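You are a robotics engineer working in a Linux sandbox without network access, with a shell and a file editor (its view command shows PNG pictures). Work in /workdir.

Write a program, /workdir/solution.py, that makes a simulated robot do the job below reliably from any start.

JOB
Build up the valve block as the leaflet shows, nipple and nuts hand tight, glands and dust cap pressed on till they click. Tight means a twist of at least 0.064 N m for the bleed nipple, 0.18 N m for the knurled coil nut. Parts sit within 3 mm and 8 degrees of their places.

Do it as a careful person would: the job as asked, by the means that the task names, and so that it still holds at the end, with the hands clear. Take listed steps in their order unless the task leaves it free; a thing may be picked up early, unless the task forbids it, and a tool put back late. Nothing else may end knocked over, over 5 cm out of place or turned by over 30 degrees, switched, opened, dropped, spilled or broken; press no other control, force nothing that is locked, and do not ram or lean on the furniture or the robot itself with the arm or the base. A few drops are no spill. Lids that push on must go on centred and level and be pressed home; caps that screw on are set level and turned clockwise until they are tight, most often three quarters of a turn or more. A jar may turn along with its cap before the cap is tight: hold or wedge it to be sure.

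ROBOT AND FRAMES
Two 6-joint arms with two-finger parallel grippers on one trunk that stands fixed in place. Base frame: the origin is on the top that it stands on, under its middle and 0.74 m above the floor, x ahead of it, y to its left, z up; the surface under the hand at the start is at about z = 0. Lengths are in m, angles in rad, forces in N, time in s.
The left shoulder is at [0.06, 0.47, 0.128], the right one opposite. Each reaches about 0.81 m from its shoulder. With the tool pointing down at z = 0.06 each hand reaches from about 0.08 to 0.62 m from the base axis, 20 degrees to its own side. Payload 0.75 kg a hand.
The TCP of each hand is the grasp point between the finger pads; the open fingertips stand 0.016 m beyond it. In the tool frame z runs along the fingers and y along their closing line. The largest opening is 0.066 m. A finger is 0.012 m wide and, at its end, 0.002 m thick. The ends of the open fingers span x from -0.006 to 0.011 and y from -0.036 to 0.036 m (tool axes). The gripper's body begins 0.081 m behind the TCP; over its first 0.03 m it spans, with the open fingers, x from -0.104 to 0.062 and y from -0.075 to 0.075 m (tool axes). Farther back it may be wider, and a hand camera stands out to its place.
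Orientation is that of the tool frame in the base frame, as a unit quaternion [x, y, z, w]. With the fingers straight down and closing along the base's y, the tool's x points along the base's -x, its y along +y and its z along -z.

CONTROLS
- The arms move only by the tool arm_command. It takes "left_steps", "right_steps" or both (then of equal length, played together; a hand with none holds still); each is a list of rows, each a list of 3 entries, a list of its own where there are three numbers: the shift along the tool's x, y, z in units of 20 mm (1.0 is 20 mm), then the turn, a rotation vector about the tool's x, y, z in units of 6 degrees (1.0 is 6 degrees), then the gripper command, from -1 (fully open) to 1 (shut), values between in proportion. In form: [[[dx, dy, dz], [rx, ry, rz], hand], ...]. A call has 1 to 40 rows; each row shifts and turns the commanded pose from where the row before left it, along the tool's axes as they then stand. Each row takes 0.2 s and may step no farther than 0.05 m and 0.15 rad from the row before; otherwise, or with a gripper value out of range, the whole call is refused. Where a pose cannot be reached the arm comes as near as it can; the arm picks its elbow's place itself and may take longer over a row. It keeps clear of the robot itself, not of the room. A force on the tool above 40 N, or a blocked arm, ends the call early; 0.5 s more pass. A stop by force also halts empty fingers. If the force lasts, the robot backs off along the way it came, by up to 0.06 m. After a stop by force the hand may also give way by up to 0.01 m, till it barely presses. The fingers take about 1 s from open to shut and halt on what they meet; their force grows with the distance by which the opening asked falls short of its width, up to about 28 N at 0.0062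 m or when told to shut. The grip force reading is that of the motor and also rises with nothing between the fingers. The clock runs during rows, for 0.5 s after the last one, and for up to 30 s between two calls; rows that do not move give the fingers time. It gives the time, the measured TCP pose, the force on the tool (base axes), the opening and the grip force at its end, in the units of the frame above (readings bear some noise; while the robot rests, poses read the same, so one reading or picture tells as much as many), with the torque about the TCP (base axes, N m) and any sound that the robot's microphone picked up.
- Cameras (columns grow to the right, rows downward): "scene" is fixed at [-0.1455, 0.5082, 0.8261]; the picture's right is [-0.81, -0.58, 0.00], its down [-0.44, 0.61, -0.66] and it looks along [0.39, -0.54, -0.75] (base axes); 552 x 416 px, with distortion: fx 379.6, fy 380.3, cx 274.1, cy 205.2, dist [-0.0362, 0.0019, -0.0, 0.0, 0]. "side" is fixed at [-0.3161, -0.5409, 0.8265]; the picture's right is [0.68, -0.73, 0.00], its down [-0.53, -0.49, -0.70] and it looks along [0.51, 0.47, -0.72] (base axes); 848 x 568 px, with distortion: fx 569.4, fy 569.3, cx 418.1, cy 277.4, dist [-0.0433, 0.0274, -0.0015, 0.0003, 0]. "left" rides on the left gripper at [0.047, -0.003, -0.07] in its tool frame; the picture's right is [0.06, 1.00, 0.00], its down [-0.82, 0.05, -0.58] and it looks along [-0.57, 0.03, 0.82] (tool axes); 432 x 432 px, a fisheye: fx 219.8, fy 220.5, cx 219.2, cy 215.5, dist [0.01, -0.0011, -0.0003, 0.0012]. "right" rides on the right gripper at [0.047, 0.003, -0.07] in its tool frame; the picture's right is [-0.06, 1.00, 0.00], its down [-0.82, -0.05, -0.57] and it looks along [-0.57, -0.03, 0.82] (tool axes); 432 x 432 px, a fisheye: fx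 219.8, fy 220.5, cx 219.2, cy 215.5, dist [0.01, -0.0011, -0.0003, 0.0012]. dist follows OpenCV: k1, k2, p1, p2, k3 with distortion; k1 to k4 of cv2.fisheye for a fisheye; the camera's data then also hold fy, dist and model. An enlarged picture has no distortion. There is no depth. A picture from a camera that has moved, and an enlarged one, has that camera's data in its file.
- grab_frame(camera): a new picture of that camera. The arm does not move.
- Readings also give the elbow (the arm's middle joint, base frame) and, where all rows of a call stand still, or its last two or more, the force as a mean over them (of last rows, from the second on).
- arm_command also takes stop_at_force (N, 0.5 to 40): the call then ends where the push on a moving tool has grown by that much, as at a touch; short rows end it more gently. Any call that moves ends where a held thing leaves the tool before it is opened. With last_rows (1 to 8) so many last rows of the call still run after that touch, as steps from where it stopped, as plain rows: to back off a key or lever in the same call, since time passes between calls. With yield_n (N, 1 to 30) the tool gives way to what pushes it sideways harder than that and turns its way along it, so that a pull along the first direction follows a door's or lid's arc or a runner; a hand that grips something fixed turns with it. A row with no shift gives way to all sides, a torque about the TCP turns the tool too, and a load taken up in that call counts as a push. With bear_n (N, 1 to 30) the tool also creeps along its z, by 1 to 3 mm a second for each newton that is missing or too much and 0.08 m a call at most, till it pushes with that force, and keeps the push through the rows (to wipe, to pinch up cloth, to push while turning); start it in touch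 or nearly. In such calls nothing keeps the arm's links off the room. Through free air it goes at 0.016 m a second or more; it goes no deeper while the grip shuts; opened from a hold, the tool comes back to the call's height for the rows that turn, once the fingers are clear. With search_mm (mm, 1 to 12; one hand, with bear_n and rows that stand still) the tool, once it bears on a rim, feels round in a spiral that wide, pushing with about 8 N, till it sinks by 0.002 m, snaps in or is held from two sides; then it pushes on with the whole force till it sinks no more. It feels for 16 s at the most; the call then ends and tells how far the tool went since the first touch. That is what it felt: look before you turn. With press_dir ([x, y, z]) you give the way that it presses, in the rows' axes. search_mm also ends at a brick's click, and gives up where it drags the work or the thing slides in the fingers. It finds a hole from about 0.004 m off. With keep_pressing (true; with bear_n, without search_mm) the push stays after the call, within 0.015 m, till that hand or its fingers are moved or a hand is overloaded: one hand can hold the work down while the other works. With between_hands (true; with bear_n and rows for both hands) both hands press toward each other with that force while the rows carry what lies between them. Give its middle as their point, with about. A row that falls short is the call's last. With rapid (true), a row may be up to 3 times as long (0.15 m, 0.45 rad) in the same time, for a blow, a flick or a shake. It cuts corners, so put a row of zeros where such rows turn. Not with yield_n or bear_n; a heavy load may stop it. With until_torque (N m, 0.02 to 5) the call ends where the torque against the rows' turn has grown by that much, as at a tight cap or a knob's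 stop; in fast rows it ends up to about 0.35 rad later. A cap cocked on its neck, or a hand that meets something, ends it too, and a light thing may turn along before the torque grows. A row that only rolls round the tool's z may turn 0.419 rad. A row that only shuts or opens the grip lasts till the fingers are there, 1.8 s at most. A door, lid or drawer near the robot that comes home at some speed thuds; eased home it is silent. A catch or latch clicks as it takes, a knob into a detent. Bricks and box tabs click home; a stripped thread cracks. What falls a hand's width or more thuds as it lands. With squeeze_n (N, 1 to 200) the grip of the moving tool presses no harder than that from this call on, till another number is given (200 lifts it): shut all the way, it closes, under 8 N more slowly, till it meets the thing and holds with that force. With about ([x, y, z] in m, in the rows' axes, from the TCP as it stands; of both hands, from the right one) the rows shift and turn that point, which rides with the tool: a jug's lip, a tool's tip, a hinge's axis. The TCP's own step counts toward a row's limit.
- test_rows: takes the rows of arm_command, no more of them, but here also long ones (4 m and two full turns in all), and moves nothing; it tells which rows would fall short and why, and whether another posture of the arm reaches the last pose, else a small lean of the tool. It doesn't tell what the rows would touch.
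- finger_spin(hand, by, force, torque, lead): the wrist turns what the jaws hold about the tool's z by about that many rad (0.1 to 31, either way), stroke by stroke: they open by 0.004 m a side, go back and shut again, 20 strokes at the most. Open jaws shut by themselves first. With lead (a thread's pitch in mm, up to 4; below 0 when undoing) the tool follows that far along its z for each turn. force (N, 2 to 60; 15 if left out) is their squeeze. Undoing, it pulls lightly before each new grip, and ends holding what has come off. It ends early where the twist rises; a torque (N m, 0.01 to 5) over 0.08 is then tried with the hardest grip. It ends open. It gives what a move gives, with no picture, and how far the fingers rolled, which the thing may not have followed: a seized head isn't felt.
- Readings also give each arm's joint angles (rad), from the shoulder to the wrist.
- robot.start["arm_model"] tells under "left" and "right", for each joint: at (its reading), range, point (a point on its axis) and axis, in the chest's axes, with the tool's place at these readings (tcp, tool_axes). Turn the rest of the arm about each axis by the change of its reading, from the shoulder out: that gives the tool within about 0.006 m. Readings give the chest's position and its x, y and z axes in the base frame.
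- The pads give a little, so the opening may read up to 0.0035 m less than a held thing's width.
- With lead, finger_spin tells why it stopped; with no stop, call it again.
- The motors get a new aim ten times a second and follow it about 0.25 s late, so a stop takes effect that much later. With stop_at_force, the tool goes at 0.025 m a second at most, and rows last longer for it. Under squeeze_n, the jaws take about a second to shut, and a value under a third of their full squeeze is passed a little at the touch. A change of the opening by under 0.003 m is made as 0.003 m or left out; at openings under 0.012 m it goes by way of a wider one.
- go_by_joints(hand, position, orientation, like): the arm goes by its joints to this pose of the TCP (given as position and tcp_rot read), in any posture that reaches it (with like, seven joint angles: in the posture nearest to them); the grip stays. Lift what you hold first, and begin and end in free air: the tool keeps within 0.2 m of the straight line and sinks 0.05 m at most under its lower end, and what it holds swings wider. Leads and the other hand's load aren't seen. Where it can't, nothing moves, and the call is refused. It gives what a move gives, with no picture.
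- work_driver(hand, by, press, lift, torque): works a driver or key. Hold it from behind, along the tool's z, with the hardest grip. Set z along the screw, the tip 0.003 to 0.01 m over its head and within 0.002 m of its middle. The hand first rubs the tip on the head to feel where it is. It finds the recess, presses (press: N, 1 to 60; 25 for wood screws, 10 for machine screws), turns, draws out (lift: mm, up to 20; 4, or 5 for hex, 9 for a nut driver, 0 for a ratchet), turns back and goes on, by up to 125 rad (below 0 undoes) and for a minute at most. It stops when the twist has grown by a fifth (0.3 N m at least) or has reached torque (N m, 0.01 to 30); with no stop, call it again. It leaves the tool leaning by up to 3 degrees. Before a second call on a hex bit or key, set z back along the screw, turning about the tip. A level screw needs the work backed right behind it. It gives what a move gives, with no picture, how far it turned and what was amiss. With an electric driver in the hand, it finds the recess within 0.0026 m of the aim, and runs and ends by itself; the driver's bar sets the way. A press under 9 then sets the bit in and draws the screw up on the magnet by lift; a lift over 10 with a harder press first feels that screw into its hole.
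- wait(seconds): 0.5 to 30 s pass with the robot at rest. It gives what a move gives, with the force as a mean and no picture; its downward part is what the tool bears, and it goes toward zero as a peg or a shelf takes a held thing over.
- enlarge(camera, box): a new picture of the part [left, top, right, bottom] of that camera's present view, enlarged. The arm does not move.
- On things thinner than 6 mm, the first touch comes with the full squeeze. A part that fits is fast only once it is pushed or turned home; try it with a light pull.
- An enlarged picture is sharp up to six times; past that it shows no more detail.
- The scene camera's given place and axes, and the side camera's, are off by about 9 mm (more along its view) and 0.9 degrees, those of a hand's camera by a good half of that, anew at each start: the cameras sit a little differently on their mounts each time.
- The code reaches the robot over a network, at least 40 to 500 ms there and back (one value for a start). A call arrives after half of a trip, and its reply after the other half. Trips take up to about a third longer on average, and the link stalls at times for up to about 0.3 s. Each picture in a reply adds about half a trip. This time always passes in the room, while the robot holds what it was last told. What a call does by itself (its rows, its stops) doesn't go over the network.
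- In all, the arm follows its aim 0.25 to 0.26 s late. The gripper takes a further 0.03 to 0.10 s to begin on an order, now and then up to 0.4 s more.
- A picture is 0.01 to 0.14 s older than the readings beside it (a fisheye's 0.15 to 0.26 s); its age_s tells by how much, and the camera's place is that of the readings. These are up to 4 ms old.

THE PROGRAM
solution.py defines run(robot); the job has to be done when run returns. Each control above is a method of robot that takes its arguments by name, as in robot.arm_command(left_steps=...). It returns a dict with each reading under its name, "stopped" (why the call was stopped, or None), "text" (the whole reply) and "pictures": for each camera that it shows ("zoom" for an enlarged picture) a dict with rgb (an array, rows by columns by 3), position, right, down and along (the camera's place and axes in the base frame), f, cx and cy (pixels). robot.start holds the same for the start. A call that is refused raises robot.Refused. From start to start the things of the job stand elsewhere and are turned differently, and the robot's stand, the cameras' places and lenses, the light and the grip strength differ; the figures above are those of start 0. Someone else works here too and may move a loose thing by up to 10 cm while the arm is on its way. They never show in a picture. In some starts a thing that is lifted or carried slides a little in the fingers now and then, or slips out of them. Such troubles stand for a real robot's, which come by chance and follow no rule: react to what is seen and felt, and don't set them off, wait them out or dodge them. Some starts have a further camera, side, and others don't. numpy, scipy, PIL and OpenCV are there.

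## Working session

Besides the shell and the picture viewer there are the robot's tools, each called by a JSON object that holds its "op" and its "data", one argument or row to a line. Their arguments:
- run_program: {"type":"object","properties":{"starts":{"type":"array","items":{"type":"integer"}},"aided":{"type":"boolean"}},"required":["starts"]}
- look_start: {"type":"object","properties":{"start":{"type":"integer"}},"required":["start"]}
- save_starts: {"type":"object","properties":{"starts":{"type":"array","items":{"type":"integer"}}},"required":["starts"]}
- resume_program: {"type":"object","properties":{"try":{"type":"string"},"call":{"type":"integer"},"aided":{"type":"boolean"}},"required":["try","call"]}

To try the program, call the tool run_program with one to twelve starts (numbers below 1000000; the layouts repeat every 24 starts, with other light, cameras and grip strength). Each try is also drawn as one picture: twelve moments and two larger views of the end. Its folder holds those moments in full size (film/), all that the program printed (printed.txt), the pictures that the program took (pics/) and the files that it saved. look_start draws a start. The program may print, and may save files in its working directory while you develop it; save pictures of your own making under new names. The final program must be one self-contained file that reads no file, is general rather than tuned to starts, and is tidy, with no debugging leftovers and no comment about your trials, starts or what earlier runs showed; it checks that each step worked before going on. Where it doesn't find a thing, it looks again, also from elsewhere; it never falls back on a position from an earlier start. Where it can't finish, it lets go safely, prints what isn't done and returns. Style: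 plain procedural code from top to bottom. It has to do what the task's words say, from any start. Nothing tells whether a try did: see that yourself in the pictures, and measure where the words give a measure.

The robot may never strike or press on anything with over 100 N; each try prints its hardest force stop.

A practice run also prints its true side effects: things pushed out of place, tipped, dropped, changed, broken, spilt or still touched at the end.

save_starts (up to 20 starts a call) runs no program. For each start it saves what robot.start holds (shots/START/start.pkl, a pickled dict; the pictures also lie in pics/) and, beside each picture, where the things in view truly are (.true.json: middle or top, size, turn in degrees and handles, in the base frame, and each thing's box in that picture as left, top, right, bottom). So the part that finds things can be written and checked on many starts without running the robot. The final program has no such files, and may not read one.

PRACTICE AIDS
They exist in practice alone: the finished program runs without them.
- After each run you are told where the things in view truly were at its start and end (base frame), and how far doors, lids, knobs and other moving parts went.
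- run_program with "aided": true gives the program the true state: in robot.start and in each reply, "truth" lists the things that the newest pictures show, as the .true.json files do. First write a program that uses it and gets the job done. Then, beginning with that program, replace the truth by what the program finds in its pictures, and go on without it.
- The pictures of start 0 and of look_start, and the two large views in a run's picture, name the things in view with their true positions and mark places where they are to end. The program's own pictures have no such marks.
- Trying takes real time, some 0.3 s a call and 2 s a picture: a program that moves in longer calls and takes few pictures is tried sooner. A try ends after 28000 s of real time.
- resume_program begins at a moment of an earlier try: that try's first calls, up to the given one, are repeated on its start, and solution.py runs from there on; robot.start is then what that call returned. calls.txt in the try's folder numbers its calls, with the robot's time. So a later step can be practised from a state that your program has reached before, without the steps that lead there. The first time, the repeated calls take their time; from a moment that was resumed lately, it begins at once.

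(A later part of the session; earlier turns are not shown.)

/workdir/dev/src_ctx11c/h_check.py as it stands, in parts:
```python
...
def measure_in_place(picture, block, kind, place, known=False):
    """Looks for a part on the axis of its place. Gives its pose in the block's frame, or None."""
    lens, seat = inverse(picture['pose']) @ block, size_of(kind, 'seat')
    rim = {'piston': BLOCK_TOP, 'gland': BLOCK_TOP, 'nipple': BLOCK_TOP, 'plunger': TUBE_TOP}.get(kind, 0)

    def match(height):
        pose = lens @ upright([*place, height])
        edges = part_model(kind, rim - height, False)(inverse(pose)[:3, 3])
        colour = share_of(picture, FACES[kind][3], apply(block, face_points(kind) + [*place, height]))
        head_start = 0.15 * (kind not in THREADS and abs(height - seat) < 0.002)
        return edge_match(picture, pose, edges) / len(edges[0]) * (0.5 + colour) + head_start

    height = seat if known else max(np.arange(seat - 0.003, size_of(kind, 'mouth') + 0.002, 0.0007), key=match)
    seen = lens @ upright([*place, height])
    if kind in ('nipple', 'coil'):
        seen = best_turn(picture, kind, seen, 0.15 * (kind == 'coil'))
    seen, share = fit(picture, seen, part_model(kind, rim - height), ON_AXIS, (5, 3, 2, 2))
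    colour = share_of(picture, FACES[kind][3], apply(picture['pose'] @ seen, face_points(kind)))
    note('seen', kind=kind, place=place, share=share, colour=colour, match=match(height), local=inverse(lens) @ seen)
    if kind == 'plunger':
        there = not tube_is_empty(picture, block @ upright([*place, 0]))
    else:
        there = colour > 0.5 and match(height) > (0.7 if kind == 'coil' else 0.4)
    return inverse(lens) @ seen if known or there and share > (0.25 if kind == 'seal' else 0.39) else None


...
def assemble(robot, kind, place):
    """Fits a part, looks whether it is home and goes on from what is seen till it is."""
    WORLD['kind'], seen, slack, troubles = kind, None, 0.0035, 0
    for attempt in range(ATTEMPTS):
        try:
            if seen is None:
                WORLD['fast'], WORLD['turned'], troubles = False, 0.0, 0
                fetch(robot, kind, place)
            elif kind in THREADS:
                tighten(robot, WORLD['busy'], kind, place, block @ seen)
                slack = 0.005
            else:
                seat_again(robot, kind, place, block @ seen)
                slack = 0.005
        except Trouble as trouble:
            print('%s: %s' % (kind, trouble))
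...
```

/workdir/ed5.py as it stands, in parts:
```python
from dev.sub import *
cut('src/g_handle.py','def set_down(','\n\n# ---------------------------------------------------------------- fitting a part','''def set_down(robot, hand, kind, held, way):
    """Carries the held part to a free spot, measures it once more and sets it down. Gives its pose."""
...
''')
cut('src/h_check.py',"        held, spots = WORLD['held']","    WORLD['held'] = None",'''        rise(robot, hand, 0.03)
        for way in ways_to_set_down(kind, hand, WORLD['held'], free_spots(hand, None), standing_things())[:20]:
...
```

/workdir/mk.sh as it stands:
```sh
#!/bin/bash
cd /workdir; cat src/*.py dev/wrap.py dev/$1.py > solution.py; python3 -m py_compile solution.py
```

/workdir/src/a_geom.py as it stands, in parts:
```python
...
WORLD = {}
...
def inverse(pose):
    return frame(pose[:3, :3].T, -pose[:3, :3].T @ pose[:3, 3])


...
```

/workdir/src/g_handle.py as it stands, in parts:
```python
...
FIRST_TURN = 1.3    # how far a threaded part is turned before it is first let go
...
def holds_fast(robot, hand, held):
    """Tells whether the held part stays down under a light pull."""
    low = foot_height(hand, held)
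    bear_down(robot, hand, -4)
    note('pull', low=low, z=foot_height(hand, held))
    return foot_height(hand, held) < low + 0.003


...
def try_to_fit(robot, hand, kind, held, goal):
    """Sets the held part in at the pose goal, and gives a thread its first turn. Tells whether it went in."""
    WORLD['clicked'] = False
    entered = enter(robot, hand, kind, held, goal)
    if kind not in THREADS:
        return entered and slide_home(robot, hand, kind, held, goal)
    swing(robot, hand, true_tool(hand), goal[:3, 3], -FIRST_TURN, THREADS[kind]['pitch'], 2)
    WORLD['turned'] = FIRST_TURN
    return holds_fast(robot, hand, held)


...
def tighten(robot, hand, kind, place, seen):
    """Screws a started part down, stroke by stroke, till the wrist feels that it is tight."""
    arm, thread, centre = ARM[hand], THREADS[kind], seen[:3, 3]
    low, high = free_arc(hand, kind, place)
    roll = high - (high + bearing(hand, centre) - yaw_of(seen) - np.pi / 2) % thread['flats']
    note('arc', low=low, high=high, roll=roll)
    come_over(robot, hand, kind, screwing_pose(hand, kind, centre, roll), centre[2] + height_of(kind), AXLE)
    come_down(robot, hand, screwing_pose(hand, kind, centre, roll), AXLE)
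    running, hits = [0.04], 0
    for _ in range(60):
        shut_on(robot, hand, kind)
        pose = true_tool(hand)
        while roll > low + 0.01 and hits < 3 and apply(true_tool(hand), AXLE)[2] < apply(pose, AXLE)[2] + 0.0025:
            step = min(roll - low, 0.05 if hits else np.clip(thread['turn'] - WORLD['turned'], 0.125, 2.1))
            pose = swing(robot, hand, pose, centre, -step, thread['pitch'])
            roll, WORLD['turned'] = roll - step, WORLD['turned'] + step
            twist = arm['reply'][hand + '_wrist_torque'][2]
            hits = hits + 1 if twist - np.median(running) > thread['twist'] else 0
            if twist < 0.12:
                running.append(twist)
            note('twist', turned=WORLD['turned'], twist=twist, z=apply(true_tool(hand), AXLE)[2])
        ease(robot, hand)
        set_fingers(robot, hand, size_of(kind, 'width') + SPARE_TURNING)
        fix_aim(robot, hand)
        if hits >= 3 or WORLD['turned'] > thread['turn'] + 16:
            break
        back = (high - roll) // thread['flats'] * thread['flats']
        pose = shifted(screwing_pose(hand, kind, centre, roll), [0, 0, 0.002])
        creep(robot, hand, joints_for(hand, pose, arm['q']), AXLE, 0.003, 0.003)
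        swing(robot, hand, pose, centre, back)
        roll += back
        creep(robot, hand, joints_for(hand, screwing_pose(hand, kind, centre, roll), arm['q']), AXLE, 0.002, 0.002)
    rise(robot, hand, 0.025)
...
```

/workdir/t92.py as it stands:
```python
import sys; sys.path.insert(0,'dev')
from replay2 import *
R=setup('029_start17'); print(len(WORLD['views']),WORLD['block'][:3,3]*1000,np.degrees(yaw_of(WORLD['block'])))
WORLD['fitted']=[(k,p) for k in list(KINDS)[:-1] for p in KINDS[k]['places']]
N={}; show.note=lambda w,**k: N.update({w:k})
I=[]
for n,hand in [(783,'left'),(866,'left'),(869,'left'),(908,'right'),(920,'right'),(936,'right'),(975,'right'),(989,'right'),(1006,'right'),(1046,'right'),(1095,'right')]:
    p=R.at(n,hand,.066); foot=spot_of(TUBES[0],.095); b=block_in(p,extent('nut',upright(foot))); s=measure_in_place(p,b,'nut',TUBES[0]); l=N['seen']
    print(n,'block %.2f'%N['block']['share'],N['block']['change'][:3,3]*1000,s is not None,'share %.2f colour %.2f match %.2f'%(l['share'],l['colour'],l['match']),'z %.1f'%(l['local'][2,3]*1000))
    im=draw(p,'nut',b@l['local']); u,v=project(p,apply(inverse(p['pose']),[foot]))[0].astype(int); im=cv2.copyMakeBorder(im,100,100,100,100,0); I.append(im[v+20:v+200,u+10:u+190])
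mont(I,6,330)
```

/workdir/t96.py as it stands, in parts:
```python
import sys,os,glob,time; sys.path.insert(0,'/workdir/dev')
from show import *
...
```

```bash
cd /workdir; python3 - <<'E'
import sys; sys.path.insert(0,'/workdir')
from dev.sub import *
sub('src/g_handle.py',"""    WORLD['turned'] = FIRST_TURN
    return holds_fast(robot, hand, held)
""","""    started = holds_fast(robot, hand, held)
    if started:
        WORLD['fast'], WORLD['turned'] = False, FIRST_TURN
    return started
""","""    running, hits = [0.04], 0
""","""    running, hits, most = [0.04], 0, max(WORLD['turned'], thread['turn']) + 16
""","""            step = min(roll - low, 0.05 if hits else np.clip(thread['turn'] - WORLD['turned'], 0.125, 2.1))
""","""            longest = 0.05 if hits else 0.125 if len(running) < 2 else 2.1
            step = min(roll - low, longest, max(thread['turn'] - WORLD['turned'], 0.125))
""","WORLD['turned'] > thread['turn'] + 16:","WORLD['turned'] > most:")
sub('src/h_check.py',"""    WORLD['kind'], seen, slack, troubles = kind, None, 0.0035, 0
""","""    WORLD.update(kind=kind, fast=False, turned=0.0)
    seen, slack, troubles = None, 0.0035, 0
""","""                WORLD['fast'], WORLD['turned'], troubles = False, 0.0, 0
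""","""                troubles = 0
""","""    return inverse(lens) @ seen if known or there and share > (0.25 if kind == 'seal' else 0.39) else None
""","""    clear = WORLD['fast'] or share > (0.25 if kind == 'seal' else 0.39)
    return inverse(lens) @ seen if known or there and clear else None
""")
E
sed -i "s/^WORLD\['fitted'\]=/WORLD['fast']=False; WORLD['fitted']=/" t92.py; python3 t92.py; cat src/d_room.py src/f_parts.py
```

```text
20 [122.6  21.    0. ] 90.31319832844713
783 block 0.96 [-1.7 -0.4  1.7] True share 0.81 colour 1.00 match 1.09 z 99.9
866 block 0.81 [-2.4 -1.4  1.8] True share 0.79 colour 1.00 match 1.15 z 95.6
869 block 0.75 [-1.6 -0.2  2.1] True share 0.88 colour 1.00 match 1.31 z 95.5
908 block 0.73 [ 0.8 -0.5  0.1] True share 0.79 colour 1.00 match 1.21 z 95.1
920 block 0.91 [-0.4  0.1  0.6] True share 0.81 colour 1.00 match 1.20 z 95.5
936 block 0.79 [0.  0.4 1. ] True share 0.86 colour 1.00 match 1.34 z 95.6
975 block 0.95 [0.4 0.2 0.3] True share 0.81 colour 1.00 match 1.21 z 95.4
989 block 0.92 [-0.5  0.3  0.5] True share 0.91 colour 1.00 match 1.36 z 96.1
1006 block 0.74 [0.5 0.5 0.8] True share 0.93 colour 1.00 match 1.28 z 95.4
1046 block 0.94 [0.5 0.5 0.4] True share 0.78 colour 1.00 match 1.22 z 95.5
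1095 block 0.73 [0.6 0.3 1.2] True share 0.86 colour 1.00 match 1.27 z 94.9
# ---------------------------------------------------------------- keeping clear

MAST = (np.array([0, 0, 0.087]), np.array([-0.163, 0, 0.571]))
CARRY = 0.128       # a thing or fingertip at this height passes over everything on the table
BEHIND_BLOCK = upright([0, 0.13, 0])    # the room beyond is kept out of till the leaflet has been seen


def box_points(xs, ys, zs, step=14):
    grid = np.meshgrid(*[np.linspace(a, b, int((b - a) / step) + 2) for a, b in (xs, ys)], zs)
    return np.stack(grid, axis=-1).reshape(-1, 3) * MM


BODY = np.vstack([box_points((-28, 28), (-75, 75), (-72, -111)), box_points((-106, -42), (-24, 24), (-88, -150)),
                  box_points((42, 63), (-20, 20), (-56, -95)), box_points((-35, 35), (-35, 35), (-150, -210), 30)])


def hand_points(gap):
    corners = finger_outline(gap)
    finger = np.vstack([corners] + [corners[a] + (corners[b] - corners[a]) * share for share in (0.25, 0.5, 0.75)
                                    for a, b in ((2, 5), (3, 7), (5, 9), (7, 11), (2, 3), (5, 7), (2, 7))])
    return np.vstack([finger, finger * [1, -1, 1], BODY])


def cylinders_of(kind, pose):
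    """Gives upright cylinders (x, y, top, radius) that together hold a part at this pose."""
    corners = np.array(KINDS[kind]['outline'] + [(30, 20), (30, 36)] * (kind == 'coil')) * MM
    if abs(pose[2, 2]) < 0.99:
        corners = np.vstack([corners, (corners[1:] + corners[:-1]) / 2])
    middles = apply(pose, corners[:, 1:] * [0, 0, 1])
    return [(x, y, z + radius * np.sin(tilt_of(pose)), radius + MM)
            for (x, y, z), radius in zip(middles, corners[:, 0])]


def lowest_of(kind, pose):
    radii, heights = np.array(KINDS[kind]['outline']).T * MM
    return (pose[2, 3] + heights * pose[2, 2] - radii * np.sin(tilt_of(pose))).min()


def standing_things(leave_out=(), skip=None):
    """Gives all that stands on the table or the block as cylinders (x, y, top, radius)."""
    things = [(0, 0, 0.045, 0.047), (0, 0, 0.1, 0.036)]
    for hand in HANDS:
        things += [(*ARM[hand]['shoulder'][:2], 0.02, 0.105), (*ARM[hand]['shoulder'][:2], 0.16, 0.055)]
    things += WORLD['racks']
    for part in WORLD['parts']:
        if part is not skip:
            things += cylinders_of(part['kind'], part['pose'])
    if 'block' in WORLD:
        posts = [(*tube, 0, TUBE_TOP, 0.008, 0) for tube in TUBES]
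        for kind, place in WORLD['fitted']:
            posts += posts_of(kind, (*place, size_of(kind, 'seat')), 0.001)
        things += [(*apply(WORLD['block'], [x, y, 0])[:2], high, radius)
                   for x, y, _, high, radius, _ in posts if (x, y) not in leave_out]
    return np.array(things)


def distance_to(points, things):
    near = things[(things[:, 2] > points[:, 2].min() - 0.03)
                  & (np.linalg.norm(things[:, :2] - points[:, :2].mean(axis=0), axis=1) < things[:, 3] + 0.2)]
    low = points[points[:, 2] < 0.19]
    aside = np.hypot(low[:, None, 0] - near[:, 0], low[:, None, 1] - near[:, 1]) - near[:, 3]
    return np.maximum(aside, low[:, None, 2] - near[:, 2]).min(initial=1.0)


def distance_to_block(points):
    x, y, z = apply(inverse(WORLD['block']), points).T
    return min(np.max([abs(x) - BLOCK_HALF[0], abs(y) - BLOCK_HALF[1], z - BLOCK_TOP], axis=0).min(),
               np.max([abs(x) - 0.117, abs(y) - 0.043, z - 0.009], axis=0).min())


def distance_to_leaflet(points):
    x, y, z = apply(inverse(WORLD['block'] @ WORLD['leaflet']), points).T
    return np.max([0.89 * (0.45 * z - y) - 0.005, abs(x) - 0.22, z - 0.29], axis=0).min()


def clearance(points, things, over_block=False):
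    """Gives how near the hand's points come to the things, the mast, the table, the block and the leaflet."""
    body, way = points[-len(BODY):], MAST[1] - MAST[0]
    along = np.clip((points - MAST[0]) @ way / (way @ way), 0, 1)
    rooms = [distance_to(points, things), body[:, 2].min(),
             np.linalg.norm(points - MAST[0] - along[:, None] * way, axis=1).min() - 0.026]
    if 'block' in WORLD:
        rooms += [distance_to_block(body if over_block else points), distance_to_leaflet(points)]
    return min(rooms)


def discomfort(room):
    """Turns a clearance into a cost that is nil from 25 mm on and steep under 5 mm."""
    return max(0, 0.025 - room) / 0.025 + max(0, 0.005 - room) / 0.001


def travel(robot, hand, goal, hanging=0.0, opening=None):
    """Moves up, across and down to goal by the clearest of a few ways. hanging: a load's depth under the tips."""
    arm = ARM[hand]
    if arm['unsure']:
        go(robot, hand, within_reach(hand, shifted(true_tool(hand), [0, 0, 0.02])))
        fix_aim(robot, hand)
    here, things = true_tool(hand), standing_things()
    points = hand_points(max(arm['reply'][hand + '_opening'], opening or 0))

    def raised(pose):
        return within_reach(hand, shifted(pose, [0, 0, max(0, CARRY + hanging - apply(pose, points)[:, 2].min())]))

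    corners = [arm['q'], joints_for(hand, raised(here), arm['q']), joints_for(hand, raised(goal))]
    corners.append(joints_for(hand, goal, corners[2]))
    a, b = true_tool(hand, corners[1]), true_tool(hand, corners[2])
    detours = [[]]
    for x in (0.2, 0.25):
        for y in (0.1, 0.22):
            for share in (0, 0.5, 1):
                place = [x, y * arm['side'], max(a[2, 3], b[2, 3])]
                roll = roll_of(hand, a) + share * (roll_of(hand, b) - roll_of(hand, a))
                detours.append([joints_for(hand, frame(tool_axes(bearing(hand, place) + roll), place))])
    best = None
    for detour in detours:
        stops = [corners[1], *detour, corners[2]]
        across = [q for start, end in zip(stops, stops[1:]) for q in straight(hand, start, end)]
        rooms = [clearance(apply(true_tool(hand, q), points), things) for q in across]
        shortfall = min(0.008, rooms[0], rooms[-1]) - min(rooms)
        if best is None or shortfall < best[0]:
            best = shortfall, across
        if shortfall < 0.002:
            break
    way = straight(hand, corners[0], corners[1], 0.015) if np.abs(corners[1] - corners[0]).max() > 0.01 else []
    way += best[1]
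    if np.abs(corners[3] - corners[2]).max() > 0.001:
        way += straight(hand, corners[2], corners[3], 0.02)
    follow(robot, hand, way, opening=opening)


def viewpoint(hand, spot, height, aside, liked=None):
    """Gives a clear tool pose whose camera looks down on spot from this height and so far from aside."""
    things, points = standing_things(), hand_points(FULLY_OPEN)
    heading = bearing(hand, spot)
    roll = roll_of(hand, true_tool(hand)) if liked is None else wrap(liked - heading)
    choices = []
    for yaw in heading + np.r_[roll, np.arange(-2.7, 2.71, 0.3)]:
        axes = tool_axes(yaw)
        eye = np.r_[np.asarray(spot)[:2], 0] + rot_z(yaw) @ [-aside, 0, height]
        wanted = frame(axes, eye - axes @ ARM[hand]['mount'][:3, 3])
        pose = within_reach(hand, wanted)
        cramped = reach_left(hand, pose) < 0 or np.linalg.norm(pose[:2, 3] - ARM[hand]['shoulder'][:2]) < 0.15
        cost = discomfort(clearance(apply(pose, points), things)) + 30 * np.linalg.norm(pose[:3, 3] - wanted[:3, 3])
        choices.append((cost + 0.2 * abs(roll_of(hand, pose) - roll) + 50 * cramped, pose))
    return min(choices, key=lambda choice: choice[0])[1]


def park(robot, hand):
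    place = [0.24, 0.41 * ARM[hand]['side'], 0.27]
    roll = np.clip(roll_of(hand, true_tool(hand)), -1, 1)
    travel(robot, hand, frame(tool_axes(bearing(hand, place) + roll), place))


def make_way(robot, hand):
    """Takes the other hand aside before this one works."""
    if WORLD.get('busy') not in (None, hand):
        park(robot, WORLD['busy'])
    WORLD['busy'] = hand


# ---------------------------------------------------------------- finding the parts

STANDING = (0.02, 0.02, 0.002, 0.003, 0.003, 0.15)
RACK_TOP = 0.0305
TABLE = (np.array([-0.13, -0.48]), (400, 640))      # the corner and the size in cells of the area that is searched
CELL = 0.0015

# The face that shows from above: its inner and outer radius and its height in mm, its colour and
# the least match that counts. The parts that are easiest to tell come first.
FACES = {'gland': (6.4, 18.5, 17, 'red', 0.55), 'seal': (9.2, 13.5, 5, 'green', 0.5),
         'coil': (9, 18.3, 40, 'black', 0.5), 'cap': (0, 6.8, 13, 'orange', 0.4),
         'nut': (0, 12.3, 22, 'brass', 0.72), 'piston': (6, 14.3, 18, 'brass', 0.5),
         'plunger': (0, 4.6, 46, 'steel', 0.5), 'nipple': (3.5, 7.2, 21, 'brass', 0.3)}


def extent(kind, pose):
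    radius, height = np.max(KINDS[kind]['outline'], axis=0) * MM
    radius = 0.03 if kind == 'coil' else radius
    return apply(pose, np.vstack([circle(0, 0, z, radius, 12)[0] for z in (0, height)]))


def edge_match(picture, pose, edges):
    """Gives how clearly the picture shows these edges of a thing at this pose in the camera's frame."""
    pixels, normals = edge_normals(picture, pose, *edges)
    there = unhidden(picture, pixels)
    maps = edges_of(picture)
    return sum(maps[k][v, u] for (u, v), k in zip(np.round(pixels[there]).astype(int), direction_bins(normals[there])))


def turn_match(picture, kind, seen):
    """Gives how well a nipple's hexagon, or a coil's connector and label, match at this pose in the camera's frame."""
    eye = inverse(seen)[:3, 3]
    edges = visible(key_edges(kind, eye), eye, posts_of(kind))
    if kind == 'nipple':
        return edge_match(picture, seen, edges)
    wall = np.vstack([circle(0, 0, z, 0.019, 72)[0] for z in (0.012, 0.02, 0.028)])
    wall = wall[(wall[:, :2] @ eye[:2] > 0.019 * 0.028)]
    label = wall[wall[:, 1] < -0.019 * np.cos(LABEL)]
    yellow = share_of(picture, 'yellow', apply(picture['pose'] @ seen, label))
    grey = share_of(picture, 'grey', apply(picture['pose'] @ seen, circle(0, 0.024, 0.036, 0.003, 8)[0]))
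    outline = edge_match(picture, seen, edges) / max(24, len(edges[0])) ** 0.5 / 5
    return outline * (0.4 + 0.6 * grey) + 2 * (yellow - 0.3) * len(label) / (len(wall) + 20)


def best_turn(picture, kind, seen, trust=0.0):
    """Turns a nipple or a coil about its axis to where it matches best. trust favours the given turn."""
    turns = np.radians(np.arange(-30, 30, 2) if kind == 'nipple' else np.arange(0, 360, 1.5))
    matches = [turn_match(picture, kind, seen @ upright([0, 0, 0], turn)) for turn in turns]
    return seen @ upright([0, 0, 0], turns[np.argmax(matches + trust * np.exp(-(wrap(turns) / 0.2) ** 2))])


def sunk_of(kind, pose):
    """Gives how far a part is hidden in its rack."""
    racked = kind in ('plunger', 'nipple') and tilt_of(pose) < 0.1 and abs(pose[2, 3] - size_of(kind, 'rest')) < 0.004
    return RACK_TOP - MM - pose[2, 3] if racked else -1.0


def measure(picture, kind, foot, yaw, reach):
    """Fits a standing part near foot. Gives its pose and the share of its edges that agree."""
    sunk = sunk_of(kind, upright(foot))
    seen = inverse(picture['pose']) @ upright(foot, yaw)
    seen = slid(picture, seen, part_model(kind, sunk, False), reach, LEVEL)
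    seen, share = fit(picture, seen, part_model(kind, sunk, False), STANDING, (5, 3, 2, 2))
    if kind in ('nipple', 'coil'):
        seen = slid(picture, best_turn(picture, kind, seen), part_model(kind, sunk), 12, LEVEL)
        seen, share = fit(picture, seen, part_model(kind, sunk), STANDING, (4, 3, 2, 2))
    return picture['pose'] @ seen, share


def colours_of(picture):
    """Sorts the pixels by the colours that occur on the table."""
    if 'colours' not in picture:
        hue, depth, light = cv2.split(cv2.cvtColor(cv2.GaussianBlur(picture['rgb'], (0, 0), 0.7), cv2.COLOR_RGB2HSV))
        blue = (hue > 95) & (hue < 120) & (depth > 45)
        usual_depth, usual_light = (np.median(layer[blue]) if blue.any() else 70 for layer in (depth, light))
        dull = np.where((hue > 85) & (hue < 135), depth < 0.6 * usual_depth, depth < 60)
        picture['colours'] = dict(
            dull=dull, bare=blue & ~dull & (light > 0.6 * usual_light),
            blue=blue, red=((hue < 8) | (hue > 172)) & (depth > 70), green=(hue > 50) & (hue < 88) & (depth > 70),
            orange=(hue > 7) & (hue < 16) & (depth > 150), black=(light < 120) & (depth < 60) | (light < 35),
            brass=(hue > 14) & (hue < 40) & (depth > 40) | (light > 235) & (depth < 50),
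            steel=(depth < 50) & (light > 80), grey=depth < 55, yellow=(hue > 14) & (hue < 42) & (depth > 80),
            wood=(hue > 10) & (hue < 24) & (depth > 70))
    return picture['colours']


def face_match(picture, kind, foot_height):
    """Gives for each cell of the table how well the picture shows the top face of such a part there."""
    inner, outer, height = np.array(FACES[kind][:3]) * MM
    where = (foot_height + height, TABLE[0], TABLE[1], CELL)
    layers = np.dstack([colours_of(picture)[FACES[kind][3]], picture['fingers'] == 0]).astype(np.float32)
    colour, seen = cv2.split(top_view(picture, layers, *where))
    view = top_view(picture, picture['soft'], *where)
    slope = (cv2.Sobel(view, cv2.CV_32F, 1, 0) + 1j * cv2.Sobel(view, cv2.CV_32F, 0, 1)) / 8
    edges = (slope ** 2).sum(axis=2) / ((np.abs(slope) ** 2).sum(axis=2) + 60)
    x, y = np.meshgrid(*[np.arange(-15, 16) * CELL] * 2)
    radius, across = np.hypot(x, y), np.exp(2j * np.arctan2(y, x))
    face = (radius >= inner) & (radius <= outer)
    rims = sum(np.exp(-((radius - rim) / CELL) ** 2) for rim in (inner, outer) if rim)
    rims = rims / rims.sum() * across
    roundness = cv2.filter2D(edges.real, -1, rims.real) + cv2.filter2D(edges.imag, -1, rims.imag)
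    seen = cv2.filter2D(seen, -1, face / face.sum()) > 0.95
    return np.where(seen, np.maximum(roundness, 0) * cv2.filter2D(colour, -1, face / face.sum()), -1)


def share_of(picture, colour, points):
    """Gives the share of these points that show in this colour."""
    pixels = project(picture, apply(inverse(picture['pose']), points.reshape(-1, 3)))
    u, v = np.round(pixels[unhidden(picture, pixels)]).astype(int).T
    return colours_of(picture)[colour][v, u].sum() / max(len(u), 1)


def open_table(place):
    """Tells whether a place lies beside the block and the leaflet."""
    local = apply(inverse(WORLD['block']), place)
    x, y, _ = apply(inverse(WORLD['leaflet']), local)
    return (abs(local[0]) > 0.119 or abs(local[1]) > 0.052) and (abs(x) > 0.21 or y < 0)


def missing_of(kind):
    """Gives how many parts of this kind are neither fitted nor known to lie somewhere."""
    kinds = [part['kind'] for part in WORLD['parts']] + [fitted for fitted, _ in WORLD['fitted']]
    return len(KINDS[kind]['places']) - kinds.count(kind)


def find_standing(pictures, kind, earlier):
    """Adds the standing parts of this kind to the loose parts. earlier: where parts stood when last looked for."""
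    rest = size_of(kind, 'rest')
    matches = np.array([face_match(picture, kind, rest) for picture in pictures])
    nearby = np.array([cv2.dilate(match, np.ones((3, 3))) for match in matches])
    second, best = np.sort(nearby, axis=0)[-2:]
    both = (2 * best + np.where(second < 0, 0.6 * best, second)) / 3 + 0.1 * matches.max(axis=0)
    peaks = np.argwhere((both == cv2.dilate(both, np.ones((15, 15)))) & (both > FACES[kind][4]))
    for v, u in sorted(peaks, key=lambda peak: -both[tuple(peak)]):
        foot = np.r_[TABLE[0] + np.array([u, v]) * CELL, rest]
        clearest = [pictures[i] for i in np.argsort(-nearby[:, v, u])[:2]]
        taken = any(np.linalg.norm(foot[:2] - part['pose'][:2, 3]) < 0.02 for part in WORLD['parts'])
        racked = max(share_of(picture, 'wood', circle(*foot[:2], RACK_TOP, 0.017)[0]) for picture in clearest) > 0.45
        if not missing_of(kind) or taken or not open_table(foot) or rest and not racked:
            continue
        pose, share = max((measure(picture, kind, foot, 0.0, 4) for picture in clearest), key=lambda result: result[1])
        note('candidate', kind=kind, foot=foot, match=both[v, u], share=share)
        foot = np.r_[pose[:2, 3], rest]
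        new = earlier is not None and all(np.linalg.norm(foot - other) > 0.008 for other in earlier)
        if share > (0.62 if new and kind in ('nipple', 'plunger') else 0.35):
            WORLD['parts'].append(dict(kind=kind, pose=upright(foot, yaw_of(pose)), ground=0.0, fell=new and not rest))
            if rest:
                WORLD['racks'].append((*pose[:2, 3], RACK_TOP, 0.036))


def find_leaflet(pictures):
    """Finds the leaflet's lower edge: a long strip behind the block in which no picture shows the table."""
    corner, size, step = np.array([-0.35, -0.6]), (250, 300), 0.004
    layers = [np.dstack([p['fingers'] == 0, colours_of(p)['blue'] & (p['fingers'] == 0)]) for p in pictures]
    seen, bare = cv2.split(np.max([top_view(picture, layer.astype(np.float32), 0, corner, size, step)
                                   for picture, layer in zip(pictures, layers)], axis=0))
    cells = np.stack(np.meshgrid(np.arange(size[0]), np.arange(size[1]), 0), axis=-1)[:, :, 0] * step + [*corner, 0]
    x, y, _ = np.moveaxis(apply(inverse(WORLD['block']), cells), -1, 0)
    behind = (abs(x) < 0.2) & (y > 0.1) & (y < 0.35)
    guesses = []
    for yaw in yaw_of(WORLD['block']) + np.radians(np.arange(-36, 37, 2)):
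        x, y, _ = np.moveaxis((cells[:121, :121] - cells[60, 60]) @ rot_z(yaw), -1, 0)
        paper = (abs(x) < 0.21) & (y > 0) & (y < 0.03)
        rim = (abs(x) < 0.23) & (y > -0.02) & (y < 0.03) & ~paper
        match = cv2.filter2D(seen - 2 * bare, -1, paper / paper.sum() - rim / rim.sum()) * behind
        guesses.append((match.max(), upright(cells[np.unravel_index(match.argmax(), match.shape)], yaw)))
    match, pose = max(guesses, key=lambda guess: guess[0])
    note('leaflet', match=match, pose=inverse(WORLD['block']) @ pose)
    if match > 1:
        WORLD['leaflet'] = inverse(WORLD['block']) @ pose
```

```bash
cd /workdir; ./mk.sh exp6 >/dev/null; timeout 500 python3 dev/fake.py 14 2>&1 | tail -5; python3 dev/final.py; cp solution.py dev/final_c.py; rm -rf dev/src_ctx12a; cp -r src dev/src_ctx12a
```

```text
    b=BL[N]; WORLD['block']=upright([b[0],b[1],0],np.radians(b[2])); WORLD['views'].append((hand,0,0)); return True
      ~~^^^
KeyError: 14

start 14 sim 15 real 0 views 0
2207 lines
```

```bash
cd /workdir; ./mk.sh exp6 >/dev/null; timeout 550 python3 dev/fake.py 3 2>&1 | tail -5; python3 dev/final.py; cmp solution.py dev/final_c.py; python3 -m pyflakes solution.py 2>&1 | head
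```

```text
   nut left 0.96 lean 0.00 take 40 put 40 
     arc -2.6 2.6
   nut left 2.21 lean 0.12 take -44 put 23 
   nut left 2.21 lean 0.12 take -44 put 23 
     arc -2.6 2.6
2207 lines
python3.13: No module named pyflakes
```

{"op": "run_program", "data": {
  "starts": [18,19,20,21]
}}

```text
start 18: the program ran to its end; ended at 1996 s after 1078 calls; force stops 0; side effects: none; picture: runs/031_start18/film.png
truly, at the start (base frame, m): piston middle [0.303, -0.147, 0.025], turned 97.0 degrees; piston middle [0.324, -0.201, 0.025], turned 92.0 degrees; valve plunger middle [0.042, -0.201, 0.035], turned 123.0 degrees; coil seal middle [-0.01, 0.095, 0.033], turned 79.0 degrees; solenoid coil middle [0.226, 0.1, 0.02], turned 78.0 degrees; valve plunger middle [0.02, -0.168, 0.035], turned 123.0 degrees; coil seal middle [0.0, 0.15, 0.033], turned 79.0 degrees; solenoid coil middle [0.109, 0.18, 0.02], turned 115.0 degrees; valve plunger middle [-0.002, -0.134, 0.035], turned 123.0 degrees; coil seal middle [0.011, 0.205, 0.033], turned 79.0 degrees; solenoid coil middle [0.126, 0.268, 0.02], turned 73.0 degrees; piston gland middle [0.242, -0.037, 0.009], turned 102.0 degrees; piston gland middle [0.118, -0.252, 0.009], turned 122.0 degrees; bleed nipple middle [-0.024, -0.101, 0.037], turned 123.0 degrees; dust cap middle [0.221, -0.198, 0.008], turned 74.0 degrees; knurled coil nut middle [0.173, 0.154, 0.011], turned 90.0 degrees
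truly, at the end (base frame, m): piston middle [0.15, 0.013, 0.043], turned 113.0 degrees; piston middle [0.15, -0.041, 0.043], turned 137.0 degrees; solenoid coil middle [0.095, 0.072, 0.075], turned 91.0 degrees; valve plunger middle [0.1, 0.015, 0.089], turned 98.0 degrees; solenoid coil middle [0.095, 0.015, 0.075], turned 91.0 degrees; valve plunger middle [0.1, 0.073, 0.089], turned 108.0 degrees; solenoid coil middle [0.095, -0.043, 0.075], turned 92.0 degrees; piston gland middle [0.15, 0.013, 0.052], turned 72.0 degrees; piston gland middle [0.15, -0.041, 0.052], turned 167.0 degrees; bleed nipple middle [0.15, 0.071, 0.057], turned -61.0 degrees; dust cap middle [0.15, 0.071, 0.07], turned 103.0 degrees; knurled coil nut middle [0.1, 0.073, 0.106], turned 139.0 degrees; knurled coil nut middle [0.1, -0.043, 0.106], turned -117.0 degrees; knurled coil nut middle [0.1, 0.015, 0.106], turned -174.0 degrees; plunger stand middle [0.009, -0.152, 0.015], turned 123.0 degrees; seal board middle [0.0, 0.15, 0.019], turned 79.0 degrees
coil: it has been moved
All parts are fitted.

start 19: the program ran to its end; ended at 2016 s after 1028 calls; force stops 0; side effects: none; picture: runs/031_start19/film.png
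truly, at the start (base frame, m): piston middle [0.019, 0.107, 0.025], turned -112.0 degrees; piston middle [0.034, 0.217, 0.025], turned -118.0 degrees; valve plunger middle [0.336, 0.225, 0.035], turned -92.0 degrees; coil seal middle [0.318, -0.15, 0.033], turned -101.0 degrees; solenoid coil middle [0.112, -0.179, 0.02], turned -134.0 degrees; valve plunger middle [0.335, 0.185, 0.035], turned -92.0 degrees; coil seal middle [0.307, -0.205, 0.033], turned -101.0 degrees; solenoid coil middle [0.182, -0.24, 0.02], turned -93.0 degrees; valve plunger middle [0.333, 0.145, 0.035], turned -92.0 degrees; coil seal middle [0.296, -0.26, 0.033], turned -101.0 degrees; solenoid coil middle [0.106, -0.25, 0.02], turned -77.0 degrees; piston gland middle [0.161, 0.149, 0.009], turned -52.0 degrees; piston gland middle [0.233, 0.162, 0.009], turned -115.0 degrees; bleed nipple middle [0.332, 0.105, 0.037], turned -92.0 degrees; dust cap middle [0.128, 0.304, 0.008], turned -101.0 degrees; knurled coil nut middle [0.027, -0.105, 0.011], turned -102.0 degrees
truly, at the end (base frame, m): piston middle [0.15, -0.013, 0.043], turned -143.0 degrees; piston middle [0.15, 0.041, 0.043], turned -29.0 degrees; valve plunger middle [0.2, -0.073, 0.089], turned -123.0 degrees; coil seal middle [0.201, 0.043, 0.052], turned -120.0 degrees; solenoid coil middle [0.205, 0.042, 0.075], turned -91.0 degrees; valve plunger middle [0.2, -0.015, 0.089], turned -109.0 degrees; coil seal middle [0.2, -0.015, 0.052], turned -166.0 degrees; solenoid coil middle [0.205, -0.015, 0.075], turned -90.0 degrees; valve plunger middle [0.2, 0.043, 0.089], turned -109.0 degrees; coil seal middle [0.2, -0.073, 0.052], turned -89.0 degrees; solenoid coil middle [0.206, -0.074, 0.075], turned -91.0 degrees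; piston gland middle [0.15, -0.013, 0.052], turned -82.0 degrees; piston gland middle [0.15, 0.041, 0.052], turned -116.0 degrees; bleed nipple middle [0.15, -0.071, 0.057], turned -180.0 degrees; dust cap middle [0.15, -0.071, 0.07], turned -69.0 degrees; knurled coil nut middle [0.2, -0.073, 0.106], turned -144.0 degrees
cap: it has been moved
All parts are fitted.

start 20: the program ran to its end; ended at 1634 s after 987 calls; force stops 0; side effects: none; picture: runs/031_start20/film.png
truly, at the start (base frame, m): piston middle [0.029, 0.216, 0.025], turned -56.0 degrees; piston middle [0.012, 0.284, 0.025], turned -79.0 degrees; valve plunger middle [0.212, 0.353, 0.035], turned -102.0 degrees; coil seal middle [0.253, -0.171, 0.033], turned -74.0 degrees; solenoid coil middle [0.055, -0.141, 0.02], turned -88.0 degrees; valve plunger middle [0.203, 0.314, 0.035], turned -102.0 degrees; coil seal middle [0.268, -0.225, 0.033], turned -74.0 degrees; solenoid coil middle [0.063, -0.222, 0.02], turned -62.0 degrees; valve plunger middle [0.195, 0.275, 0.035], turned -102.0 degrees; coil seal middle [0.283, -0.279, 0.033], turned -74.0 degrees; solenoid coil middle [0.142, -0.319, 0.02], turned -85.0 degrees; piston gland middle [0.096, 0.203, 0.009], turned -80.0 degrees; piston gland middle [0.159, 0.164, 0.009], turned -105.0 degrees; bleed nipple middle [0.186, 0.236, 0.037], turned -102.0 degrees; dust cap middle [-0.063, 0.265, 0.008], turned -52.0 degrees; knurled coil nut middle [-0.012, -0.076, 0.011], turned -122.0 degrees
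truly, at the end (base frame, m): piston middle [0.1, 0.091, 0.043], turned 34.0 degrees; piston middle [0.1, 0.037, 0.043], turned -4.0 degrees; valve plunger middle [0.15, -0.023, 0.089], turned -150.0 degrees; coil seal middle [0.15, 0.093, 0.052], turned -120.0 degrees; solenoid coil middle [0.154, -0.023, 0.075], turned -90.0 degrees; valve plunger middle [0.15, 0.035, 0.089], turned -131.0 degrees; coil seal middle [0.15, 0.035, 0.052], turned -46.0 degrees; solenoid coil middle [0.154, 0.092, 0.075], turned -91.0 degrees; valve plunger middle [0.15, 0.093, 0.089], turned -116.0 degrees; coil seal middle [0.15, -0.022, 0.052], turned -59.0 degrees; solenoid coil middle [0.155, 0.035, 0.075], turned -89.0 degrees; piston gland middle [0.1, 0.091, 0.052], turned -123.0 degrees; piston gland middle [0.1, 0.037, 0.052], turned -135.0 degrees; bleed nipple middle [0.1, -0.021, 0.057], turned 2.0 degrees; dust cap middle [0.1, -0.021, 0.07], turned 3.0 degrees; knurled coil nut middle [0.15, -0.023, 0.106], turned 125.0 degrees
All parts are fitted.

start 21: the program ran to its end; ended at 1689 s after 1000 calls; force stops 0; side effects: none; picture: runs/031_start21/film.png
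truly, at the start (base frame, m): piston middle [0.256, -0.106, 0.025], turned 80.0 degrees; piston middle [0.325, -0.21, 0.025], turned 88.0 degrees; valve plunger middle [-0.011, -0.252, 0.035], turned 61.0 degrees; coil seal middle [0.021, 0.189, 0.033], turned 95.0 degrees; solenoid coil middle [0.141, 0.1, 0.02], turned 109.0 degrees; valve plunger middle [0.009, -0.217, 0.035], turned 61.0 degrees; coil seal middle [0.017, 0.245, 0.033], turned 95.0 degrees; solenoid coil middle [0.193, 0.18, 0.02], turned 110.0 degrees; valve plunger middle [0.029, -0.183, 0.035], turned 61.0 degrees; coil seal middle [0.012, 0.301, 0.033], turned 95.0 degrees; solenoid coil middle [0.123, 0.302, 0.02], turned 107.0 degrees; piston gland middle [0.243, -0.211, 0.009], turned 92.0 degrees; piston gland middle [0.127, -0.247, 0.009], turned 69.0 degrees; bleed nipple middle [0.048, -0.148, 0.037], turned 61.0 degrees; dust cap middle [0.151, -0.39, 0.008], turned 103.0 degrees; knurled coil nut middle [0.328, 0.115, 0.011], turned 95.0 degrees
truly, at the end (base frame, m): piston middle [0.15, -0.091, 0.043], turned 80.0 degrees; piston middle [0.15, -0.037, 0.043], turned 88.0 degrees; valve plunger middle [-0.011, -0.252, 0.035], turned 61.0 degrees; coil seal middle [0.021, 0.189, 0.033], turned 95.0 degrees; solenoid coil middle [0.141, 0.1, 0.02], turned 109.0 degrees; valve plunger middle [0.009, -0.217, 0.035], turned 61.0 degrees; coil seal middle [0.017, 0.245, 0.033], turned 95.0 degrees; solenoid coil middle [0.193, 0.18, 0.02], turned 110.0 degrees; valve plunger middle [0.029, -0.183, 0.035], turned 61.0 degrees; coil seal middle [0.012, 0.301, 0.033], turned 95.0 degrees; solenoid coil middle [0.123, 0.302, 0.02], turned 107.0 degrees; piston gland middle [0.15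, -0.037, 0.052], turned 107.0 degrees; piston gland middle [0.15, -0.091, 0.052], turned 58.0 degrees; bleed nipple middle [0.15, 0.021, 0.057], turned 60.0 degrees; dust cap middle [0.151, -0.39, 0.008], turned 103.0 degrees; knurled coil nut middle [0.328, 0.115, 0.011], turned 95.0 degrees
cap: it is out of reach
cap: it is out of reach
cap: it is out of reach
cap: it is out of reach
cap: it is out of reach
cap: it is out of reach
cap: it is out of reach
cap: it is out of reach
cap: it is out of reach
cap: it is out of reach
Giving up: the cap could not be fitted
Not fitted: cap, plunger, plunger, plunger, seal, seal, seal, coil, coil, coil, nut, nut, nut.
```

```bash
cd /workdir; cmp solution.py dev/final_c.py; cat runs/031_start21/printed.txt | head -5; wc -l runs/031_start21/calls.txt; grep -c test_rows runs/031_start21/calls.txt; cat src/f_rest.py
```

```text
cap: it is out of reach
cap: it is out of reach
cap: it is out of reach
cap: it is out of reach
cap: it is out of reach
1000 runs/031_start21/calls.txt
315


# ---------------------------------------------------------------- parts that have fallen

# The colours that a part shows if not just that of its face, and the tilts in degrees at which it may rest.
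SHOWS = {'piston': ('yellow', 'dull'), 'coil': ('yellow', 'dull'), 'plunger': ('dull',), 'nipple': ('yellow',),
         'nut': ('yellow',)}
TILTS = {'piston': (0, 90, 105, 180), 'gland': (0, 30, 60, 90, 145, 180), 'seal': (0, 30)}
GROUNDS = (0.0, RACK_TOP, BLOCK_TOP)


def middle_of(kind, pose):
    return apply(pose, [0, 0, height_of(kind) / 2])


def lying(kind, axes, spot, ground):
    """Gives the pose in which a part with these axes rests on the ground with its middle over spot."""
    pose = frame(axes, [0, 0, 0])
    return frame(axes, np.r_[spot[:2] - middle_of(kind, pose)[:2], ground - lowest_of(kind, pose)])


def snapped(kind, pose, ground):
    """Gives the pose in which a part rests on the ground if this one is nearly that, else this one."""
    changes = np.radians(TILTS.get(kind, (0, 90, 180))) - tilt_of(pose)
    change, hinge = min(changes, key=abs), np.cross([0, 0, 1], pose[:3, 2])
    if abs(change) > (0.25 if change == changes[0] else 0.12) or abs(lowest_of(kind, pose) - ground) > 0.006:
        return pose
    axes = rot(hinge * change / (np.linalg.norm(hinge) + 1e-9)) @ pose[:3, :3]
    return lying(kind, axes, middle_of(kind, pose), ground)


def known_pixels(picture):
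    """Gives the pixels that the fingers, the standing parts and the fitted parts cover."""
    things = [(part['kind'], part['pose']) for part in WORLD['parts'] if not part.get('fell')]
    things += [(kind, WORLD['block'] @ upright([*place, size_of(kind, 'seat')])) for kind, place in WORLD['fitted']]
    covered = picture['fingers'] > 0
    for kind, pose in things:
        covered |= silhouette(picture, kind, inverse(picture['pose']) @ pose)
    return cv2.dilate(covered.astype(np.uint8), np.ones((7, 7))) > 0


def likeness(picture, kind):
    """Gives for each pixel whether its colour speaks for this part (1) or shows the table or the block (-1)."""
    colours = colours_of(picture)
    own = np.any([colours[name] for name in SHOWS.get(kind, [FACES[kind][3]])], axis=0)
    top = np.zeros_like(picture['fingers'])
    pixels = np.clip(project(picture, apply(inverse(picture['pose']), block_corners())), -9000, 9000)
    cv2.fillConvexPoly(top, cv2.convexHull(pixels.astype(np.int32)), 1)
    top = colours['steel'] & (top > 0)
    cases = [known_pixels(picture), top & ~colours['yellow'], own, colours['bare']]
    return np.select(cases, [0, -1 * (kind not in ('piston', 'plunger')), 1, -1]).astype(np.float32)


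def stencil(picture, kind, pose):
    """Gives weights for the pixels that a part covers, and opposite ones for those just round it."""
    covered = silhouette(picture, kind, inverse(picture['pose']) @ pose).astype(np.uint8)
    around = cv2.dilate(covered, np.ones((13, 13))) - covered
    return sum(mask * np.float32(weight / max(cv2.countNonZero(mask), 1))
               for mask, weight in ((covered, 0.5), (around, -0.5)))


def best_spot(pictures, layers, kind, pose):
    """Slides a part over its ground to where its outline fits its colours best. Gives the match and the pose."""
    middle, match = middle_of(kind, pose), 0
    for picture, layer in zip(pictures, layers):
        anchor = np.clip(project(picture, apply(inverse(picture['pose']), [middle]))[0], 0, len(layer) - 1).astype(int)
        sums = cv2.filter2D(layer, -1, stencil(picture, kind, pose), anchor=anchor.tolist(),
                            borderType=cv2.BORDER_CONSTANT)
        match = match + top_view(picture, sums, middle[2], middle[:2] - 25 * MM, (51, 51), MM)
    v, u = np.unravel_index(match.argmax(), match.shape)
    return match.max(), shifted(pose, np.array([u - 25, v - 25, 0]) * MM)


def best_rest(pictures, kind, spot, ground):
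    """Finds how a part lies near spot. Gives its pose and how well its colours and its edges match."""
    layers, model = [likeness(picture, kind) for picture in pictures], part_model(kind, keyed=kind == 'coil')
    half = upright([0, 0, height_of(kind) / 2])

    def colours(pose):
        return np.mean([np.vdot(layer, stencil(picture, kind, pose)) for picture, layer in zip(pictures, layers)])

    def edges(pose):
        return np.mean([fit(picture, inverse(picture['pose']) @ pose, model, [0.0006] * 3 + [0.02] * 3, (5, 3, 2))[1]
                        for picture in pictures])

    def keyed(pose):
        if kind != 'coil':
            return colours(pose)
        turns = [turn_match(picture, kind, inverse(picture['pose']) @ pose) for picture in pictures]
        return colours(pose) + 0.15 * np.mean(turns)

    def refined(pose):
        def moved(values):
            return nudged(pose @ half, np.r_[values[:3] * MM, values[3:] * 0.06, 0]) @ inverse(half)
        for _ in range(1 + (kind == 'coil')):
            if kind == 'coil':
                pose = max((pose @ upright([0, 0, 0], turn) for turn in np.radians(np.arange(0, 360, 8))), key=keyed)
            pose = moved(least(lambda values: 10 * values @ values - 1e4 * colours(moved(values)), 5, 1.5))
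        return snapped(kind, pose, ground)

    guesses = []
    for tilt in np.radians(TILTS.get(kind, (0, 90, 180))):
        yaws = YAWS if np.sin(tilt) > 0.1 else [0]
        rests = [lying(kind, rot_z(yaw) @ rot([0, tilt, 0]), spot, ground) for yaw in yaws]
        matches, poses = zip(*[best_spot(pictures, layers, kind, pose) for pose in rests])
        peaks = [i for i in np.argsort(matches)[::-1] if matches[i - 1] <= matches[i] >= matches[(i + 1) % len(yaws)]]
        guesses += [poses[i] for i in peaks[:4]]
    if kind == 'coil':
        guesses += [turned(pose, middle_of(kind, pose), np.pi) for pose in guesses if abs(pose[2, 2]) < 0.1]
    results = [(pose, keyed(pose), edges(pose)) for pose in [*map(refined, guesses), *guesses[:kind != 'coil']]]
    note('rests', kind=kind, results=results)
    return max(results, key=lambda result: result[1] + 0.6 * result[2] + 0.04 * (tilt_of(result[0]) < 0.2))


def stray_colours(pictures, kind):
    """Gives for each ground and each cell how much of this kind's colours shows there that no known part explains."""
    radius = np.sqrt(size_of(kind, 'width') * max(height_of(kind), 0.015) / np.pi)
    off = np.hypot(*np.meshgrid(*[np.arange(-15, 16) * 2 * CELL] * 2)) - radius
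    disc, ring = off < 0, (off > 0.01) & (off < 0.022)
    blob = np.float32(disc / disc.sum() - 0.8 * ring / ring.sum())
    layers = [np.maximum(likeness(picture, kind), 0) for picture in pictures]
    layers = [np.where(known_pixels(picture), cv2.morphologyEx(layer, cv2.MORPH_CLOSE, np.ones((27, 27))), layer)
              for picture, layer in zip(pictures, layers)]
    maps = []
    for ground in GROUNDS:
        views = [top_view(picture, layer, ground + radius / 2, TABLE[0], np.array(TABLE[1]) // 2, 2 * CELL)
                 for picture, layer in zip(pictures, layers)]
        second, best = np.sort([cv2.filter2D(view, -1, blob).clip(0) for view in views], axis=0)[-2:]
        maps.append(0.4 * best + 0.6 * second)
    return np.array(maps)


def find_fallen(pictures, kind):
    """Adds a part of this kind to the loose parts where its colours have newly turned up."""
    new = stray_colours(pictures, kind) - [cv2.dilate(layer, np.ones((3, 3))) for layer in WORLD['usual'][kind]]
    peaks = np.argwhere((new == [cv2.dilate(layer, np.ones((9, 9))) for layer in new]) & (new > 0.12))
    spots = np.c_[TABLE[0] + peaks[:, :0:-1] * 2 * CELL, np.array(GROUNDS)[peaks[:, 0]]]
    doubts = 0.05 * (peaks[:, 0] == 1) + 0.3 * (spots[:, 0] < -0.06) + np.linalg.norm(spots - WORLD['lost'], axis=1) / 2
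    for i in np.argsort(doubts - new[tuple(peaks.T)]):
        level, spot = peaks[i, 0], spots[i]
        x, y, _ = np.abs(apply(inverse(WORLD['block']), spot))
        on_block = x < BLOCK_HALF[0] and y < BLOCK_HALF[1]
        on_rack = any(np.linalg.norm(spot[:2] - rack[:2]) < 0.035 for rack in WORLD['racks'])
        taken = [part['pose'][:2, 3] for part in WORLD['parts'] if part['kind'] == kind and part.get('fell')]
        fresh = all(np.linalg.norm(spot[:2] - other) > 0.025 for other in taken + WORLD['decoys'])
        if fresh and (not on_block, on_rack, on_block)[level]:
            note('stray', kind=kind, spot=spot, match=new[tuple(peaks[i])])
            WORLD['parts'].append(dict(kind=kind, pose=upright(spot), ground=spot[2], fell=True))
            return


def examine(robot, hand, part):
    """Looks from three sides at a part that may have fallen, and notes how it lies."""
    kind, middle = part['kind'], middle_of(part['kind'], part['pose'])
    make_way(robot, hand)
    pictures = []
    for roll in np.copysign(2, roll_of(hand, true_tool(hand))) * np.array([1, 0, -1]):
        pose = viewpoint(hand, middle, 0.213 + part['ground'], 0.075, bearing(hand, middle) + roll)
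        travel(robot, hand, pose, opening=FULLY_OPEN)
        pictures.append(photograph_around(robot, hand, middle[None], 0.055))
        note('close', kind=kind, picture=pictures[-1], hand=hand, middle=middle, ground=part['ground'])
    fix_aim(robot, hand)
    part['pose'], colours, edges = best_rest(pictures, kind, middle, part['ground'])
    note('rest', kind=kind, pose=part['pose'], colours=colours, edges=edges)
    if edges < 0.3 or colours < 0.15:
        WORLD['decoys'].append(middle[:2])
        raise Trouble('it is not where it seemed to lie')


def survey_pictures(robot, hand, aside):
    """Photographs the table on this hand's side from six places, all moved by aside."""
    make_way(robot, hand)
    side, middle = ARM[hand]['side'], WORLD['block'][0, 3]
    pictures = []
    for y, x in ((0.12, 0.14), (0.12, 0), (0.13, -0.13), (0.27, -0.13), (0.3, -0.03), (0.29, 0.14)):
        spot = [middle + x + aside[0], (y + aside[1]) * side]
        travel(robot, hand, viewpoint(hand, spot, 0.31, 0.03, 0.0), opening=FULLY_OPEN)
        pictures.append(photograph(robot, hand, [100, 0, 340, 240]))
        note('survey', picture=pictures[-1], hand=hand)
    return pictures


def find_all(pictures):
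    """Notes anew where the loose parts are. One that has changed its place may also have fallen over."""
    earlier, WORLD['parts'] = [part['pose'][:3, 3] for part in WORLD['parts'] if not part.get('fell')], []
    for kind in FACES:
        find_standing(pictures, kind, earlier if 'usual' in WORLD else None)
    if 'usual' not in WORLD:
        WORLD['usual'] = {kind: stray_colours(pictures, kind) for kind in KINDS}
        return
    for kind in KINDS:
        for _ in range(missing_of(kind)):
            find_fallen(pictures, kind)


def survey(robot, attempt):
    """Looks over the whole table with both hands, from other places at later attempts."""
    aside = 0.05 * min(attempt, 1) * np.array([np.cos(2.4 * attempt), np.sin(2.4 * attempt)])
    hands = sorted(HANDS, key=lambda hand: hand != WORLD['busy'])
    pictures = [picture for hand in hands for picture in survey_pictures(robot, hand, aside)]
    if WORLD['leaflet'] is BEHIND_BLOCK:
        find_leaflet(pictures)
    find_all(pictures)
    note('found', parts=[dict(p) for p in WORLD['parts']])
```

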